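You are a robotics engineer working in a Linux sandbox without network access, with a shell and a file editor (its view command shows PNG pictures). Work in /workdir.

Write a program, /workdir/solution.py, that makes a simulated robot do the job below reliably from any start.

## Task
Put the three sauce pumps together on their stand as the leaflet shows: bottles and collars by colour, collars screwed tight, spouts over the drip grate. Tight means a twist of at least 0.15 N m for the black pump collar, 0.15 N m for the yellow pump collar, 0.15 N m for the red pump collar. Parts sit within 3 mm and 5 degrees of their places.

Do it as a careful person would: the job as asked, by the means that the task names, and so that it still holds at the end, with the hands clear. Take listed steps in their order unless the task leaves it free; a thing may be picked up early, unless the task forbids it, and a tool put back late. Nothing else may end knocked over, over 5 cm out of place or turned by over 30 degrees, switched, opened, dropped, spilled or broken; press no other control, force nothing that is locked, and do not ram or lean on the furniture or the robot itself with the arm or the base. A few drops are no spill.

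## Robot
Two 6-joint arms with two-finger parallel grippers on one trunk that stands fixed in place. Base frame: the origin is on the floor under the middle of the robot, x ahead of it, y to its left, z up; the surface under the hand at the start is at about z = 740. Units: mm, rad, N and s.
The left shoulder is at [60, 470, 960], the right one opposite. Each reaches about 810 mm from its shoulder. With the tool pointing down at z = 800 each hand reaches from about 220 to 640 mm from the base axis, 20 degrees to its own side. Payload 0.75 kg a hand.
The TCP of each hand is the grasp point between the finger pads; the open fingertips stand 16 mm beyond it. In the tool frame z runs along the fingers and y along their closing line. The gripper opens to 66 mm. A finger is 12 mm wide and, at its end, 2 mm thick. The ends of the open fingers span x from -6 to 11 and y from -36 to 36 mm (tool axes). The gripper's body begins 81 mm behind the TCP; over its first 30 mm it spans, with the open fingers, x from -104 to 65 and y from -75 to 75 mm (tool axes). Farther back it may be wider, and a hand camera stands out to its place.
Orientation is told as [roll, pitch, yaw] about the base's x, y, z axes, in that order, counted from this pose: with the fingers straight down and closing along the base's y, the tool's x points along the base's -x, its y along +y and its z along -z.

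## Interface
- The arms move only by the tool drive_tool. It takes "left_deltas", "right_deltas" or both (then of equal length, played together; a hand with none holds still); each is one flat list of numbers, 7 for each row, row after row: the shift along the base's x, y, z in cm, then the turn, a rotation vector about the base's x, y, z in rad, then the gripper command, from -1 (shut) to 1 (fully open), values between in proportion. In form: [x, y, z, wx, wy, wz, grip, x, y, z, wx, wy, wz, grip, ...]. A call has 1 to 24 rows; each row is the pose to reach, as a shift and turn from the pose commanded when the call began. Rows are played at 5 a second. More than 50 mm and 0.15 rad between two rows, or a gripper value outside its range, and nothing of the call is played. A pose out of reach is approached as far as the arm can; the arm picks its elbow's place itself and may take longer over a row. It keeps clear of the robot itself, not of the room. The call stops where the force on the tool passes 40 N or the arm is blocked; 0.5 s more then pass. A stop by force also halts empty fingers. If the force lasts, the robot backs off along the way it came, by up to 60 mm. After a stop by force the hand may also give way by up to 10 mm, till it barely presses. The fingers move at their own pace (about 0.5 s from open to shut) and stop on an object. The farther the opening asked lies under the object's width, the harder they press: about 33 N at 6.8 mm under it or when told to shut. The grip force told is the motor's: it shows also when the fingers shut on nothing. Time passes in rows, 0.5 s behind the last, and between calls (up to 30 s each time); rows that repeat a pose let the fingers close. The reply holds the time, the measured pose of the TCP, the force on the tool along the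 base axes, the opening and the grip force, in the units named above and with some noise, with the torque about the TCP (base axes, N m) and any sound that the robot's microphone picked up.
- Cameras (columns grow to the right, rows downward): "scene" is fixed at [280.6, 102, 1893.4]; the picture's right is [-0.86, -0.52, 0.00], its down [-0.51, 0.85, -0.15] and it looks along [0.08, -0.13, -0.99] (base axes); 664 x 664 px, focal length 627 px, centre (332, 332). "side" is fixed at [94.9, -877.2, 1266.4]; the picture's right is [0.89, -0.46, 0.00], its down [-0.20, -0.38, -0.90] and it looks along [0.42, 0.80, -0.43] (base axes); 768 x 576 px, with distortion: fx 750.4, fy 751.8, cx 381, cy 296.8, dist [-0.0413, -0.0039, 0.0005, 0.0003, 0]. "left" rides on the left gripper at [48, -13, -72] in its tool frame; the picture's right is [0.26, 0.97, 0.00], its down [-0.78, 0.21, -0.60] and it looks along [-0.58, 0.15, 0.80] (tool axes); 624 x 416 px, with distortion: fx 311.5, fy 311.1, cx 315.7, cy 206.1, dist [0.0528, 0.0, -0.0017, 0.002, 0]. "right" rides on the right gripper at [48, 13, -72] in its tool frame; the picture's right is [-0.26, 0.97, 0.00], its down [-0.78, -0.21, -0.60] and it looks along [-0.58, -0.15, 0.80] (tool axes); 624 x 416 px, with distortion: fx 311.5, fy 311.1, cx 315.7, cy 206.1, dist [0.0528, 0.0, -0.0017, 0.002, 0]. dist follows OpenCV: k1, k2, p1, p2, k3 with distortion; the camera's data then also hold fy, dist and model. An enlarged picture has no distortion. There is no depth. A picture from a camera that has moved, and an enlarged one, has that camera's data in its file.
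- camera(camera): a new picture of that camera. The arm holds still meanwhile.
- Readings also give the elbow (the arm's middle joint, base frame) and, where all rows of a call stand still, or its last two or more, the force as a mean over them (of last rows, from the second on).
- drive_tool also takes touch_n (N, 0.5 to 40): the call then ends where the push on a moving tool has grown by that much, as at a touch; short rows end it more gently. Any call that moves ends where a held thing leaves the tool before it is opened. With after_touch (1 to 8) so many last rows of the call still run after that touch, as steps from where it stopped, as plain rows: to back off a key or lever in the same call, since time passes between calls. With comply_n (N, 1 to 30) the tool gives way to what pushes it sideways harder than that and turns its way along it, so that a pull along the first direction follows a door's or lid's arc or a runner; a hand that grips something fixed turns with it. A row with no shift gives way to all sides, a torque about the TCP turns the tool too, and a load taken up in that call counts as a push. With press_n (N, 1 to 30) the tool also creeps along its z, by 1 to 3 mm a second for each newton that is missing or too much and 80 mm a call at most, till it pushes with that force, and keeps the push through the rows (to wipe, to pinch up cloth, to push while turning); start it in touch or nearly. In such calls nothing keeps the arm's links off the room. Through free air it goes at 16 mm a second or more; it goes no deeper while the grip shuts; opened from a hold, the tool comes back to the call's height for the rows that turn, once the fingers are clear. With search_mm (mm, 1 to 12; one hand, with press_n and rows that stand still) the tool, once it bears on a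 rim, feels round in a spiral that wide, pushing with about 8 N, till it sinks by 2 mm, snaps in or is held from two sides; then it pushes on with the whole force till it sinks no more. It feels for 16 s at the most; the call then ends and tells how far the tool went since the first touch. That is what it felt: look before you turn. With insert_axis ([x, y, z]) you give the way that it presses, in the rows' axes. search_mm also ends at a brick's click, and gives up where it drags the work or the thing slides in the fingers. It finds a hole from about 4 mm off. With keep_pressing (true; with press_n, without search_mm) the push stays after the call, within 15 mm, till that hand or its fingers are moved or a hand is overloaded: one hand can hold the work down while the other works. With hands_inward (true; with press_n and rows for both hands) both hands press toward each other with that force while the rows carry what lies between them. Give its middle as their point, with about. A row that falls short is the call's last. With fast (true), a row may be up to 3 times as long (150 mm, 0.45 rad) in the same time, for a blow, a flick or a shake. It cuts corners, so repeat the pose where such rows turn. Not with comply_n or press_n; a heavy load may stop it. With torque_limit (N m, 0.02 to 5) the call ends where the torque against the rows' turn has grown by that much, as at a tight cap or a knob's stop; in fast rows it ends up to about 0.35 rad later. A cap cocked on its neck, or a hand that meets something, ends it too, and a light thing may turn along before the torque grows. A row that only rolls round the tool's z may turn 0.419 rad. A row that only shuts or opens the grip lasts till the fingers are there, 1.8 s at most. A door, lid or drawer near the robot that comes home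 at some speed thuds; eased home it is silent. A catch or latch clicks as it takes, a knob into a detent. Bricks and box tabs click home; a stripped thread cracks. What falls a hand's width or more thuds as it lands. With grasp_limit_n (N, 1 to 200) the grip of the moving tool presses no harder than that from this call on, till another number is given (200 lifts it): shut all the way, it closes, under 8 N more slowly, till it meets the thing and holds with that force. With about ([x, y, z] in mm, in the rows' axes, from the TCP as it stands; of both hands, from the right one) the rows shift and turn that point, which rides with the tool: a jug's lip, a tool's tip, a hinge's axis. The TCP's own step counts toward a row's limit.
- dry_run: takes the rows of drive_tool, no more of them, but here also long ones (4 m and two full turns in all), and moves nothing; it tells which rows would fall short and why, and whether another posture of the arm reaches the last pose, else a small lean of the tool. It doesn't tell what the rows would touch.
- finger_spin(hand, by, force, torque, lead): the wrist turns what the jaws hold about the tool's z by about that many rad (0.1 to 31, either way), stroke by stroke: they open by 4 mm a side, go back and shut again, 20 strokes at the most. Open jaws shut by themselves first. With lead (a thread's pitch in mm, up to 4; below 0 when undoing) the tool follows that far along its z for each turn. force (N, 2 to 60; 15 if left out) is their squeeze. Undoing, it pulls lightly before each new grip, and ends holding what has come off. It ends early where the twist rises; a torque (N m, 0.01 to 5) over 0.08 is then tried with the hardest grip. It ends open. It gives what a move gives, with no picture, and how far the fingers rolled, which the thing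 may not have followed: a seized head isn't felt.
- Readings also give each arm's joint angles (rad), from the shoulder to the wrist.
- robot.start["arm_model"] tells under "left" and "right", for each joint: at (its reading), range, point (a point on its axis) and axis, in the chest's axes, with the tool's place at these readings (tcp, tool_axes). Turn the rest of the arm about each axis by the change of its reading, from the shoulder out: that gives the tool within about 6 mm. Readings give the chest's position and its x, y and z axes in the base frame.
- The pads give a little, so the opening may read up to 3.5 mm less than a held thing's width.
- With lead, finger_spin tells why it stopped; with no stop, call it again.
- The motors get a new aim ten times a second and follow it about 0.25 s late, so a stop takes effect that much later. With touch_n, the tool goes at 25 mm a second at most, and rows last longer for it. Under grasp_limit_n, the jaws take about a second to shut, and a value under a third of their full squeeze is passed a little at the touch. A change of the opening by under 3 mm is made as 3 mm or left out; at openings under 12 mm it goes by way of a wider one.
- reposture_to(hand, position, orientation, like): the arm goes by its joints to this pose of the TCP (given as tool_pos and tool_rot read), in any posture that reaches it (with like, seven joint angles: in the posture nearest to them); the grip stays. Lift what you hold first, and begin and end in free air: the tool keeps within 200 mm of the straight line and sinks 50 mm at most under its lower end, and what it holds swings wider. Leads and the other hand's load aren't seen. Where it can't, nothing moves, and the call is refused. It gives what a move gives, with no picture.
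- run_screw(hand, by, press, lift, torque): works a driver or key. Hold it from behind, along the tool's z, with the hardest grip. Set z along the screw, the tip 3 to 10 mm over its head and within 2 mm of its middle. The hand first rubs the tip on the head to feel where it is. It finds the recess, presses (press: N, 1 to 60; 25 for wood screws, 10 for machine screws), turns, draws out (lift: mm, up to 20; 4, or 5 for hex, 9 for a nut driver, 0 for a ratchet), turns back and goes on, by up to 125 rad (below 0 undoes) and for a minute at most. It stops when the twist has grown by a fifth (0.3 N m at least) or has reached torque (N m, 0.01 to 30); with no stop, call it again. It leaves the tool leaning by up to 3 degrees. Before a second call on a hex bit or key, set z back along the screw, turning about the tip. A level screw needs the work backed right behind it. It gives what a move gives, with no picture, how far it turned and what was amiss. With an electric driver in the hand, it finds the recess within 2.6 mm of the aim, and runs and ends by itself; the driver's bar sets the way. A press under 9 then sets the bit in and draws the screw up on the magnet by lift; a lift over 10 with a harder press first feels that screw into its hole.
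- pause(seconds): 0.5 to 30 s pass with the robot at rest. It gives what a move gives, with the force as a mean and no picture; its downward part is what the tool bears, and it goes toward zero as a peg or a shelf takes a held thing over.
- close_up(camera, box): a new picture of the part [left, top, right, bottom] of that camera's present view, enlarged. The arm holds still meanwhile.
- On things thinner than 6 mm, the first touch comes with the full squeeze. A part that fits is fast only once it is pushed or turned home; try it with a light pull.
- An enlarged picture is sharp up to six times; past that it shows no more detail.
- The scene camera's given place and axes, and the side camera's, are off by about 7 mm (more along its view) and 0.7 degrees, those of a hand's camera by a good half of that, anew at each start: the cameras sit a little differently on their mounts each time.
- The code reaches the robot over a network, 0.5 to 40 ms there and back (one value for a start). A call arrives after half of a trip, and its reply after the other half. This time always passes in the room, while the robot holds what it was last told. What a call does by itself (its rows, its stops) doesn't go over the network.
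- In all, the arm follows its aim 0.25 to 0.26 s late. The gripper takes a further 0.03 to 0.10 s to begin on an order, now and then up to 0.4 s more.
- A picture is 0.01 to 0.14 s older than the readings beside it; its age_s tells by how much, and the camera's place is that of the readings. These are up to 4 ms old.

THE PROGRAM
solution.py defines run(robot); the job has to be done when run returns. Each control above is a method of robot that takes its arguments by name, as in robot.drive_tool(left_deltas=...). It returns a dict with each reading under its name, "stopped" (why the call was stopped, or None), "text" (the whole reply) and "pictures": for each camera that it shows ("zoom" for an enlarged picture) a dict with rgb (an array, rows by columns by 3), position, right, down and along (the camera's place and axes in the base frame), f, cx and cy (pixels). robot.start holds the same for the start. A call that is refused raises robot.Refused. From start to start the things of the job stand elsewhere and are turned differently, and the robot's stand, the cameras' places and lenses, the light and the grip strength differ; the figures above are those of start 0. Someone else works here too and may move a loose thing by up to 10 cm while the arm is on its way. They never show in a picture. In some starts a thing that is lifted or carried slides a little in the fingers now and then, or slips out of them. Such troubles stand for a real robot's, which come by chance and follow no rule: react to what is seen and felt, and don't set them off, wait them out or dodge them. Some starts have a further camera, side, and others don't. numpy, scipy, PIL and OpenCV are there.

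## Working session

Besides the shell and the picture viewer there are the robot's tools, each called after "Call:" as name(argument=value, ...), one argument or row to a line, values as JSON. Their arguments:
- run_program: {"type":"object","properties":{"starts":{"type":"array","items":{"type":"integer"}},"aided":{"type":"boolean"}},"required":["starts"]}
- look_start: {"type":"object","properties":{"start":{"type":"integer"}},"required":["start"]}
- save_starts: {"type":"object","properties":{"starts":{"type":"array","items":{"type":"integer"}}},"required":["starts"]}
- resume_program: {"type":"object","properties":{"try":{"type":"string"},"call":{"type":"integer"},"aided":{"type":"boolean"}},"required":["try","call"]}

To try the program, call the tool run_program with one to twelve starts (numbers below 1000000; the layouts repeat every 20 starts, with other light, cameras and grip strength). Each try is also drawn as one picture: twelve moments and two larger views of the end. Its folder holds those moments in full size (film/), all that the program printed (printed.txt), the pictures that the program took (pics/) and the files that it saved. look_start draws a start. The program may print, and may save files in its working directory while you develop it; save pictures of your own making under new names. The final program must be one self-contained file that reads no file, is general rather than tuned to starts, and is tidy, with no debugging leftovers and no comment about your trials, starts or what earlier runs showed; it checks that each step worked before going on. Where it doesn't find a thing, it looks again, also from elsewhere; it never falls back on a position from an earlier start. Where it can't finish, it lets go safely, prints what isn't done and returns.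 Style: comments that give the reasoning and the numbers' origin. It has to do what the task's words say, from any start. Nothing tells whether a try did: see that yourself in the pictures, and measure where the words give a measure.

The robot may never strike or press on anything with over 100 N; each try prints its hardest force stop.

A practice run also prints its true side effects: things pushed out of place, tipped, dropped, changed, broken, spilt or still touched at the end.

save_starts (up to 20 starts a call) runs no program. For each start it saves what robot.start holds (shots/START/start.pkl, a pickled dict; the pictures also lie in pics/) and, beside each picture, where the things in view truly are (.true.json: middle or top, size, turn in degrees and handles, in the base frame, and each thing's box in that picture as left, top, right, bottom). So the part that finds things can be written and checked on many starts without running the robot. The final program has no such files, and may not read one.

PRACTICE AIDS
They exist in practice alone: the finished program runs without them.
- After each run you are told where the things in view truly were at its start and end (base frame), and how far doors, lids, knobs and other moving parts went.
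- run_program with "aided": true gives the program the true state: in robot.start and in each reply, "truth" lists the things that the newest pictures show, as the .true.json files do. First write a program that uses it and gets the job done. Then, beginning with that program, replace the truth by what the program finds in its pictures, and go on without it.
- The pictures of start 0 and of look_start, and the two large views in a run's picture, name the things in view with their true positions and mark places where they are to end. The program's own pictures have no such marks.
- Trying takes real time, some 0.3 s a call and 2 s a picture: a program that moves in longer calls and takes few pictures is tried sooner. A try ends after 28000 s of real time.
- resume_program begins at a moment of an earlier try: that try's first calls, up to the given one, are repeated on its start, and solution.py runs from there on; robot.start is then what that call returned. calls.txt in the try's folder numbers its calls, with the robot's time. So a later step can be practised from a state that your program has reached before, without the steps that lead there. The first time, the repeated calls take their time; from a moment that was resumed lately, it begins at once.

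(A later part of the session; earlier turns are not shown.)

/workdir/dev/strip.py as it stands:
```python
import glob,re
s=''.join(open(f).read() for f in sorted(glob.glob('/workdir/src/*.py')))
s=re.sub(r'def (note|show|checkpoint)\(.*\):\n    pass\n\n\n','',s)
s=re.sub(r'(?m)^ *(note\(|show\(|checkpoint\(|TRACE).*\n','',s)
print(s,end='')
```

```bash
cd /workdir; ls; wc -l src/*.py; cat build.sh
```

```text
build.sh
dev
old
pics
runs
shots
solution.py
src
start0
   185 src/a_geometry.py
   147 src/b_shapes.py
   118 src/b_things.py
   403 src/c_vision.py
   271 src/d_arm.py
   175 src/e_calibration.py
   246 src/f_world.py
   227 src/g_planning.py
   257 src/h_handling.py
   265 src/i_fitting.py
   229 src/j_job.py
  2523 total
#!/bin/bash
# ./build.sh            -> final solution.py (dev lines stripped); ./build.sh exp.py -> dev solution with experiment
cd /workdir
cat src/*.py dev/devtools.py > dev/lib.py
if [ -z "$1" ]; then python3 dev/strip.py > solution.py; else cat dev/lib.py "$@" > solution.py; fi
python3 -m py_compile solution.py && rm -rf __pycache__
```

```bash
cd /workdir; cat src/a_geometry.py src/b_shapes.py src/b_things.py
```

```text
import contextlib
import dataclasses
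import functools
import itertools

import cv2
import numpy as np
from scipy.optimize import least_squares
from scipy.spatial import ConvexHull
from scipy.spatial.transform import Rotation

cv2.setNumThreads(1)

# ---------------------------------------------------------------------------
# Poses are 4 x 4 matrices in the base frame; lengths in mm, angles in rad.
# ---------------------------------------------------------------------------

X, Y, Z = np.eye(3)
DOWN = np.diag([-1.0, 1.0, -1.0])  # the tool's axes at orientation [0, 0, 0]
TABLE = 740.0                      # height of the table top, from the robot's description
rad = np.radians
norm = np.linalg.norm


class Trouble(Exception):
    """A step did not work; the message says what was seen or felt."""


class NoWay(Trouble):
    """An arm has not been moved, because no way was clear."""


def unit(v):
    v = np.asarray(v, float)
    return v / np.maximum(norm(v, axis=-1, keepdims=True), 1e-12)


def rotation(vector):
    return cv2.Rodrigues(np.asarray(vector, float))[0]


def rotvec(R):
    return Rotation.from_matrix(R).as_rotvec()


def rx(a):
    c, s = np.cos(a), np.sin(a)
    return np.array([[1, 0, 0], [0, c, -s], [0, s, c]])


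def ry(a):
    c, s = np.cos(a), np.sin(a)
    return np.array([[c, 0, s], [0, 1, 0], [-s, 0, c]])


def rz(a):
    c, s = np.cos(a), np.sin(a)
    return np.array([[c, -s, 0], [s, c, 0], [0, 0, 1]])


def pose(p=(0, 0, 0), R=np.eye(3)):
    T = np.eye(4)
    T[:3, :3], T[:3, 3] = R, p
    return T


def inverse(T):
    return pose(-T[:3, :3].T @ T[:3, 3], T[:3, :3].T)


def apply(T, points):
    return np.asarray(points) @ T[:3, :3].T + T[:3, 3]


def shifted(T, by):
    T = T.copy()
    T[..., :3, 3] += by
    return T


def backed(T, distance):
    """A tool pose drawn back along the fingers."""
    return shifted(T, -distance * T[..., :3, 2])


def nudged(T, step):
    """T shifted by step[:3] and turned about its own origin by step[3:] (base axes)."""
    return pose(T[:3, 3] + step[:3], rotation(step[3:]) @ T[:3, :3])


def turn_about(point, R):
    return pose(point - R @ point, R)


def gap(A, B):
    """The step that takes pose A to pose B."""
    return np.r_[B[:3, 3] - A[:3, 3], rotvec(B[:3, :3] @ A[:3, :3].T)]


def frame(z, x):
    """Axes with this z, and with x as near to the given one as can be."""
    z = unit(z)
    y = unit(np.cross(z, x))
    return np.column_stack([np.cross(y, z), y, z])


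def angle(a, b):
    return np.arccos(np.clip(unit(a) @ unit(b), -1, 1))


def heading(v):
    return np.arctan2(v[1], v[0])


def wrap(a, period=2 * np.pi):
    return (a + period / 2) % period - period / 2


# ---------------------------------------------------------------------------
# Kinematics. The lengths and ranges are those of robot.start["arm_model"].
# Joint vectors leave out the fixed third reading, and the left arm's mirrored
# joints are negated, so that one set of formulas serves both arms.
# ---------------------------------------------------------------------------

SIDE = {"left": 1, "right": -1}
MIRROR = {"left": np.array([-1, 1, 1, -1, 1, -1]), "right": np.ones(6)}
SHOULDER = {hand: np.array([60.0, 470.0 * s, 960.0]) for hand, s in SIDE.items()}
UPPER_ARM = np.array([59.55, 0.0, 300.0])
FOREARM, HAND = 300.0, 199.8
# The waist could turn farther, but past 1.95 rad the arm would meet the mast behind it.
LOWEST = np.array([-1.85, -1.815, 0.035, -3.054, -1.833, -3.054])
HIGHEST = np.array([1.85, 1.222, 3.107, 3.054, 2.199, 3.054])
WRIST_TO_TOOL = ry(np.pi / 2)


def links(base, q):
    """The poses of the forearm (at the elbow, x along it) and of the tool, for a shoulder at base."""
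    R = rz(q[0]) @ ry(q[1])
    forearm = pose(base + R @ UPPER_ARM, R @ ry(q[2] - np.pi / 2))
    R = forearm[:3, :3] @ rx(q[3]) @ ry(q[4]) @ rx(q[5])
    return forearm, pose(apply(forearm, X * FOREARM) + R[:, 0] * HAND, R @ WRIST_TO_TOOL)


def forward(base, q):
    return links(base, q)[1]


def posture(base, T):
    """The joint vectors, elbow up and wrist bent down, for tool poses; NaN out of reach."""
    wrist = T[..., :3, 3] - T[..., :3, 2] * HAND - base
    out, span, upper = norm(wrist[..., :2], axis=-1), norm(wrist, axis=-1), norm(UPPER_ARM)
    span = np.where((span > 60) & (span < upper + FOREARM - 1), span, np.nan)
    rise = np.arctan2(wrist[..., 2], out) + np.arccos((upper**2 + span**2 - FOREARM**2) / (2 * upper * span))
    pitch = np.arctan2(upper * np.sin(rise) - wrist[..., 2], out - upper * np.cos(rise))
    waist, shoulder = np.arctan2(wrist[..., 1], wrist[..., 0]), np.arctan2(UPPER_ARM[2], UPPER_ARM[0]) - rise
    along = np.stack([np.cos(waist) * np.cos(pitch), np.sin(waist) * np.cos(pitch), -np.sin(pitch)], -1)
    across = np.stack([-np.sin(waist), np.cos(waist), 0 * waist], -1)
    M = np.stack([along, across, np.cross(along, across)], -2) @ T[..., :3, :3] @ WRIST_TO_TOOL.T
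    return np.stack([waist, shoulder, pitch - shoulder + np.pi / 2, np.arctan2(M[..., 1, 0], -M[..., 2, 0]),
                     np.arccos(np.clip(M[..., 0, 0], -1, 1)), np.arctan2(M[..., 0, 1], M[..., 0, 2])], -1)


def posture_near(base, T, like):
    return like + wrap(posture(base, T) - like)


def jacobian(q, point=(0, 0, 0)):
    """How a point of the tool shifts, and how the tool turns, with each joint."""
    T = forward(0, q) @ pose(point)
    return np.column_stack([gap(T, forward(0, q + 1e-5 * d) @ pose(point)) / 1e-5 for d in np.eye(6)])


def workable(q, spare=0.08):
    """Inside the ranges, and clear of the stretched elbow and of the straight wrist,
    where small moves of the tool need large ones of the joints."""
    return (np.all((q > LOWEST + spare) & (q < HIGHEST - spare), -1)
            & (q[..., 2] > 0.36 + spare) & (q[..., 4] > 0.17 + spare))


def strain(q):
    """A cost that grows toward those bounds, and with a twisted wrist."""
    twists = np.abs(q[..., [3, 5]])
    cost = (3 * np.maximum(0.85 - q[..., 2], 0) + 3 * np.maximum(0.6 - q[..., 4], 0)
            + 2 * np.maximum(twists - 2.5, 0).sum(-1) + twists @ [0.1, 0.03])
    return np.where(workable(q, 0.12), cost, np.inf)


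# ---------------------------------------------------------------------------
# Shapes: unions of convex solids, with the rims of holes drawn on as marks.
# One description serves for fitting to pictures and for keeping clear.
# ---------------------------------------------------------------------------

def ring(z, radius, half=(0, 0), at=(0, 0)):
    """A circle at the height z; with half sizes, a rectangle with corners of that radius."""
    turn = np.linspace(0, np.pi / 2, 5 if any(half) else 9)
    quarter = np.column_stack([np.cos(turn), np.sin(turn)]) * radius + np.maximum(np.subtract(half, radius), 0)
    flat = np.vstack([quarter, quarter[::-1] * [-1, 1], -quarter, quarter[::-1] * [1, -1]]) + at
    return np.column_stack([flat, np.full(len(flat), float(z))])


def lathe(*profile):
    """The points of a round solid, from pairs of height and radius."""
    return np.vstack([ring(z, radius) for z, radius in profile])


def slab(low, high, half, corner, at=(0, 0)):
    return np.vstack([ring(z, corner, half, at) for z in (low, high)])


def block(xs, ys, zs):
    return np.array(list(itertools.product(xs, ys, zs)), float)


def rod(a, b, radius):
    along = np.subtract(b, a)
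    return apply(pose(a, frame(along, X)), lathe((0, radius), (norm(along), radius)))


class Shape:
    def __init__(self, solids, marks=(), blur=0.15, ribbed=False):
        """blur is how far (mm) highlights and rounded edges move the outline in a picture.
        A ribbed shape stands for a coil, which has no clean outline and is known by its stripes."""
        self.blur, self.ribbed = blur, ribbed
        self.hulls = [ConvexHull(points) for points in solids]
        self.corners = np.vstack([hull.points[hull.vertices] for hull in self.hulls])
        self.middle, self.half = (self.corners.min(0) + self.corners.max(0)) / 2, np.ptp(self.corners, axis=0) / 2
        self.radius = norm(self.corners - self.middle, axis=1).max()
        self.levers = np.array([norm(np.cross(self.corners - self.middle, axis), axis=1).max() for axis in np.eye(3)])
        planes = [np.unique(np.round(hull.equations, 5), axis=0) for hull in self.hulls]
        self.planes, self.firsts = np.vstack(planes), np.cumsum([0] + [len(p) for p in planes[:-1]])
        # An edge is its two ends and the normals of its two faces. Marks get opposite normals,
        # which makes them count from every side.
        edges = [[a, b, Z, -Z] for loop in marks for a, b in zip(loop, np.roll(loop, -1, 0))]
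        for hull in self.hulls:
            normals = hull.equations[:, :3]
            for (i, k), j in np.ndenumerate(hull.neighbors):
                if i < j and normals[i] @ normals[j] < 0.9999:
                    edges.append([*hull.points[np.delete(hull.simplices[i], k)], normals[i], normals[j]])
        self.edges = np.array(edges)
        self.sharp = (self.edges[:, 2] * self.edges[:, 3]).sum(1) < np.cos(rad(50))

    def skin(self):
        """Points on the surface, 2.5 mm apart (farther on large things)."""
        step = max(2.5, self.radius / 28)
        triangles = np.vstack([hull.points[hull.simplices] for hull in self.hulls])
        area = norm(np.cross(triangles[:, 1] - triangles[:, 0], triangles[:, 2] - triangles[:, 0]), axis=1) / 2
        chance = np.random.default_rng(0)
        count = int(6 * area.sum() / step**2)
        points = np.einsum("nk,nkd->nd", chance.dirichlet([1, 1, 1], count),
                           triangles[chance.choice(len(area), count, p=area / area.sum())])
        rims = self.edges[self.sharp]
        points = np.vstack([self.corners, *np.linspace(rims[:, 0], rims[:, 1], 60), points])
        return points[np.unique(np.floor(points / step), axis=0, return_index=True)[1]]

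    def core(self):
        """A few points well inside."""
        chance = np.random.default_rng(0)
        points = self.middle + self.half * chance.uniform(-1, 1, (4000, 3))
        depth = self.distance(points)
        return points[depth < 0.3 * depth.min()][:24]

    def distance(self, points):
        """How far these points lie outside (negative: inside); too small off the corners."""
        heights = points @ self.planes[:, :3].T + self.planes[:, 3]
        return np.maximum.reduceat(heights, self.firsts, axis=-1).min(-1)

    def hides(self, eye, points, grown=-0.3):
        """Whether the solids, grown by so much, stand between the eye and each point."""
        rate = (points - eye) @ self.planes[:, :3].T
        at = (grown - self.planes[:, :3] @ eye - self.planes[:, 3]) / np.where(rate == 0, 1e-9, rate)
        enter = np.maximum.reduceat(np.where(rate < 0, at, 0), self.firsts, axis=1)
        leave = np.minimum.reduceat(np.where(rate < 0, 1, at), self.firsts, axis=1)
        return (enter < np.minimum(leave, 1)).any(1)

    def showing(self, eye):
        """The running length, as seen from there, of the edges that face the eye or bound the shape."""
        a, b, first, second = self.edges.transpose(1, 0, 2)
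        sight = unit(eye - a)
        facing = (first * sight).sum(1) > 0, (second * sight).sum(1) > 0
        return np.cumsum(norm(np.cross(b - a, sight), axis=1) * ((facing[0] != facing[1]) | (self.sharp & facing[0])))

    def outline(self, eye, count):
        """Points and directions of the edges that show from there, evenly spread as seen."""
        a, b, ends = self.edges[:, 0], self.edges[:, 1], self.showing(eye)
        at = (np.arange(count) + 0.5) * ends[-1] / count
        which = np.searchsorted(ends, at)
        starts = np.r_[0, ends][which]
        along = (b - a)[which]
        points = a[which] + along * ((at - starts) / (ends[which] - starts))[:, None]
        seen = ~self.hides(eye, points)
        return points[seen], unit(along[seen])


def lowest(shape, T):
    return (T[..., 2, None, :3] * shape.corners).sum(-1).min(-1) + T[..., 2, 3]


def clearance(moving, obstacles, enough=10.0, floor=TABLE):
    """The least gap between two lists of shapes with poses, or to the table; at most enough."""
    least = enough
    for shape, T in moving:
        least = min(least, (shape.corners @ T[2, :3]).min() + T[2, 3] - floor)
        back = inverse(T)
        for other, place in obstacles:
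            into = back @ place
            pairs = (shape, other, into), (other, shape, inverse(into))
            if all(np.all(np.abs(apply(M, b.middle) - a.middle) < a.half + np.abs(M[:3, :3]) @ b.half + least) for a, b, M in pairs):
                for a, b, M in pairs:
                    points = apply(M, b.skin)
                    points = points[np.all(np.abs(points - a.middle) < a.half + max(least, 0), axis=1)]
                    least = min(least, a.distance(points).min(initial=least))
    return least


# The hand in its tool frame, as measured in pictures of it: a finger, which tapers to its tip,
# and the slide's housing with the camera, the block opposite that, and the wrist.
TIP = np.array([2.0, 0.0, 16.0])
FINGERS = [Shape([np.vstack([block((-5, 9), (0, 2.5 * s), [16]), block((-24, 31), (7 * s, 31 * s), [-62])])]) for s in (1, -1)]
PALM = Shape([block((-35, 37), (-76, 76), (-112, -62)), block((36, 68), (-28, 28), (-110, -74)),
              block((-112, -35), (-33, 33), (-140, -82)), block((-45, 45), (-40, 40), (-235, -112))])
ARM_TUBE = Shape([block((-30, FOREARM + 30), (-38, 38), (-35, 35))])
TRUNK = Shape([block((-300, 180), (-610, 610), (780, 845))])  # the platform that carries the arms, with 12 mm to spare


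def fingers(T, opening):
    return [(finger, shifted(T, T[:3, 1] * s * opening / 2)) for finger, s in zip(FINGERS, (1, -1))]


def gripper(T, opening):
    return [*fingers(T, opening), (PALM, T)]


# ---------------------------------------------------------------------------
# The things of the job, with the sizes measured in enlarged pictures of them.
# Each has its origin under its middle, and z up as it stands when fitted.
# ---------------------------------------------------------------------------

ROUND = [rz(a) @ Y for a in np.arange(36) * np.pi / 18]  # closing lines across something round


class Kind:
    """symmetry is how often the shape repeats in a turn about z (0: it is round).
    A rest is a direction of the thing that may point up as it lies about; odd rests are rarer.
    The first rests, flat in number, are those on the bare table.
    A grip is a point, the closing lines through it, the width there, how far the fingertips
    go beyond the point, and a cost.
    seat is the height of the fitted thing over the table, mouth how far above that it meets
    the opening that it goes into, and entry how deep it must be in before it is let go.
    The landmark is the part of the shape whose edges are trusted in a close look, and the
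    token a part that the thing it goes into cannot be mistaken for."""

    def __init__(self, name, shape, symmetry, rests, odd_rests=(), grips=(), flat=1, seat=0.0, mouth=0.0, entry=0.0,
                 landmark=None, token=None):
        self.name, self.shape, self.symmetry, self.rests, self.odd_rests = name, shape, symmetry, rests, odd_rests
        self.landmark, self.token = landmark or shape, token or shape
        self.grips, self.flat, self.seat, self.mouth, self.entry = grips, flat, seat, mouth, entry

    def grasps(self):
        """The tool's poses in the thing's frame, pointed in steps of 10 degrees about each closing
        line, and for each of them the width and the cost. Those are left out in which the
        hand would meet another part of the thing first."""
        poses, numbers, own = [], [], [(self.shape, np.eye(4))] * (self is not STAND)
        for point, lines, width, depth, cost in self.grips:
            for a in np.arange(36) * np.pi / 18:
                for y in lines:
                    R = frame(y, Z if abs(y[2]) < 0.9 else Y)[:, [1, 2, 0]] @ ry(a)
                    T = pose(point + R @ (Z * depth - TIP), R)
                    if self.symmetry or y is lines[0]:
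                        free = clearance(gripper(T, width + 1), own, 0, -np.inf) >= 0
                    if free:
                        poses.append(T)
                        numbers.append((width, cost))
        return np.array(poses), *np.transpose(numbers)

    def turns(self, free=False):
        """The turns about z that leave it as it is; if free, any."""
        count = 18 if free or not self.symmetry else self.symmetry
        turns = np.array([pose(R=rz(2 * np.pi * k / count)) for k in range(count)])
        if self.shape.ribbed:  # a spring may also go in end for end
            return np.vstack([turns, turns @ pose(2 * self.shape.middle, rx(np.pi))])
        return turns


def leaning(*degrees):
    return [ry(rad(d)) @ Z for d in degrees]


POCKETS = {"black": (-85, 28.5), "yellow": (0, 28.5), "red": (85, 28.5)}  # as on the leaflet and the labels
PLATE, BLOCK_TOP, GUTTER_Y, NECK_TOP = 6.0, 34.0, -43.5, 108.0
PITCH, THREAD = 3.0, 6.0  # a collar laid on its neck goes down 6 mm in two turns

# The plate and the gutter's frame are bright metal, whose highlights shift their edges.
_block = slab(PLATE, BLOCK_TOP, (128, 37), 5, (0, 28.5))
_pockets = [ring(BLOCK_TOP, 4.7, (28, 28), at) for at in POCKETS.values()]
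_frame = [block((-114.5, 114.5), (GUTTER_Y + 19 * s, GUTTER_Y + 21.5 * s), (PLATE, 10)) for s in (1, -1)]
_frame += [block((112 * s, 114.5 * s), (GUTTER_Y - 19, GUTTER_Y + 19), (PLATE, 10)) for s in (1, -1)]
STAND = Kind("stand", Shape([block((-130, 130), (-67, 67), (0, PLATE)), _block, *_frame], _pockets),
             1, [Z], grips=[((x, 28.5, 24), [X, -X], 29, 4, 0) for x in (-42.5, 42.5)], landmark=Shape([_block], _pockets))

GUTTER = Kind("gutter", Shape([np.vstack([ring(0, 2, (110.1, 17.1)), slab(1, 16, (111, 18), 3), ring(17, 2, (110.1, 17.1))])],
                              [ring(17, 1.5, (108.4, 15.4))], blur=0.4), 2, [Z], [Y],
              [((0, 0, 13), [Y, -Y], 36, 3.5, 0), ((0, 0, 8.5), [Z, -Z], 17, 2, 1)], seat=PLATE, mouth=4, entry=3.5)

_knob, _holes = slab(3, 21, (12, 4), 1.2), [ring(3, 6, at=(28 * k, 0)) for k in (-3, -2, -1, 1, 2, 3)]
GRATE = Kind("grate", Shape([slab(0, 3, (107, 14), 3), _knob], _holes), 2, [Z], [(0, 0.87, -0.5), (0, 0.42, 0.9)],
             [((0, 0, 13), [Y, -Y], 10, 5, 0)], seat=PLATE + 12, mouth=5, entry=3, token=Shape([_knob], _holes))

BOTTLE = Kind("bottle", Shape(
    [np.vstack([ring(0, 6.5, (25, 25)), slab(2.5, 81.5, (27.5, 27.5), 8), ring(84.5, 8, (22, 22))]),
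     lathe((82, 14.5), (102, 14.5))], [ring(102, 10.75)]), 4, [Z, X],
    [rz(a) @ up for up in leaning(10) for a in np.arange(8) * np.pi / 4] + leaning(84, 96),
    [((0, 0, 68), [X, Y, -X, -Y], 55, 6, 0), ((0, 0, 94), ROUND, 29, 5, 0.6)], flat=2, seat=PLATE, mouth=28, entry=12)

BARREL = Kind("barrel", Shape([lathe((0, 4), (50, 4)), lathe((50, 4), (56, 10), (90, 10)), lathe((90, 13.5), (93, 13.5))],
                              [ring(93, 6.65)]), 0, leaning(86, 0, 55, 120), leaning(25, 40, 70, 103, 135, 150, 180),
              [((0, 0, z), ROUND, 20, 4.5, (76 - z) / 30) for z in (66, 71, 76)] + [((0, 0, 91.5), ROUND, 27, 7, 0.5)],
              seat=NECK_TOP - 90, mouth=90, entry=55)

SPRING = Kind("spring", Shape([lathe((0, 4.5), (0.5, 5.5), (1.5, 6), (20.5, 6), (21.5, 5.5), (22, 4.5))], ribbed=True), 0, [Z, X],
              leaning(45), [((0, 0, z), ROUND, 12, depth, cost) for z in (5.5, 16.5) for depth, cost in ((3.5, 0), (1, 0.4))],
              flat=2, seat=NECK_TOP + 3 - 33, mouth=33, entry=5,
              landmark=Shape([lathe((0, 5.4), (0.6, 6), (21.4, 6), (22, 5.4))], [ring(0, 4.7), ring(22, 4.7)], blur=0.3))

COLLAR = Kind("collar", Shape([lathe((0, 18.6), (17, 18.6)), lathe((17, 9.7), (24, 9.7))],
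                              [ring(24, 6.5), ring(0, 15)]), 0, [Z], [X, -Z, *leaning(15)],
              [((0, 0, 10), ROUND, 37.2, 5, 0)], seat=NECK_TOP + 3 - 14, mouth=14, entry=3)

# The spout points along -y, as it does on the stand.
_stem, _cap = lathe((0, 4.8), (1.2, 6), (45.3, 6)), lathe((45.3, 11.8), (46.5, 13), (58.8, 13), (60, 11.8))
_spout = [rod((0, -10, 52.3), (0, -62, 52.3), 3.4), rod((0, -62, 52.3), (0, -69.4, 43.4), 3.4)]
CAP, SPOUT = Shape([_cap], blur=0.25), Shape(_spout, blur=0.25)
HEAD = Kind("head", Shape([_stem, _cap, *_spout], blur=0.25), 1, [(1, 0.15, 0.15), (-1, 0.15, 0.15), Z],
            [d for d in itertools.product((-1, 0, 1), repeat=3) if any(d)],
            [((0, 0, 53), [rz(rad(a)) @ x for a in (0, -15, 15, -30, 30) for x in (X, -X)], 26, 5, 0)]
            + [((0, 0, z), ROUND, 12, 3.5, 0.3 + (34 - z) / 30) for z in (22, 26, 30, 34)]
            + [((0, y, 52.3), [rx(np.pi / 2) @ line for line in ROUND], 6.8, 3, 0.9) for y in (-28, -42)],
            flat=2, seat=SPRING.seat + 22, mouth=21, entry=6)

BOARD = Kind("board", Shape([slab(0, 8, (160, 135), 14.5)]), 2, [Z])

_rails = ((90, 15, 38, 4.3), (20, 15, 30, 6.4), (-109, 12.5, 12, 6.4))  # x, half width, top, holes' radius
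RACK = Kind("rack", Shape(
    [slab(0, 8, (160, 135), 14.5)] + [block((x - w, x + w), (-119, 119), (8, top)) for x, w, top, _ in _rails],
    [ring(top, r, at=(x, y)) for x, _, top, r in _rails for y in (-85, 0, 85)]), 1, [Z])

# An A3 sheet that leans back at 60 degrees on a prop; the origin is the middle of its foot.
LEAFLET = Kind("leaflet", Shape([np.vstack([block((0, 220), (-220, 220), [0]), block([149], (-220, 220), [257])])]), 1, [Z])
```

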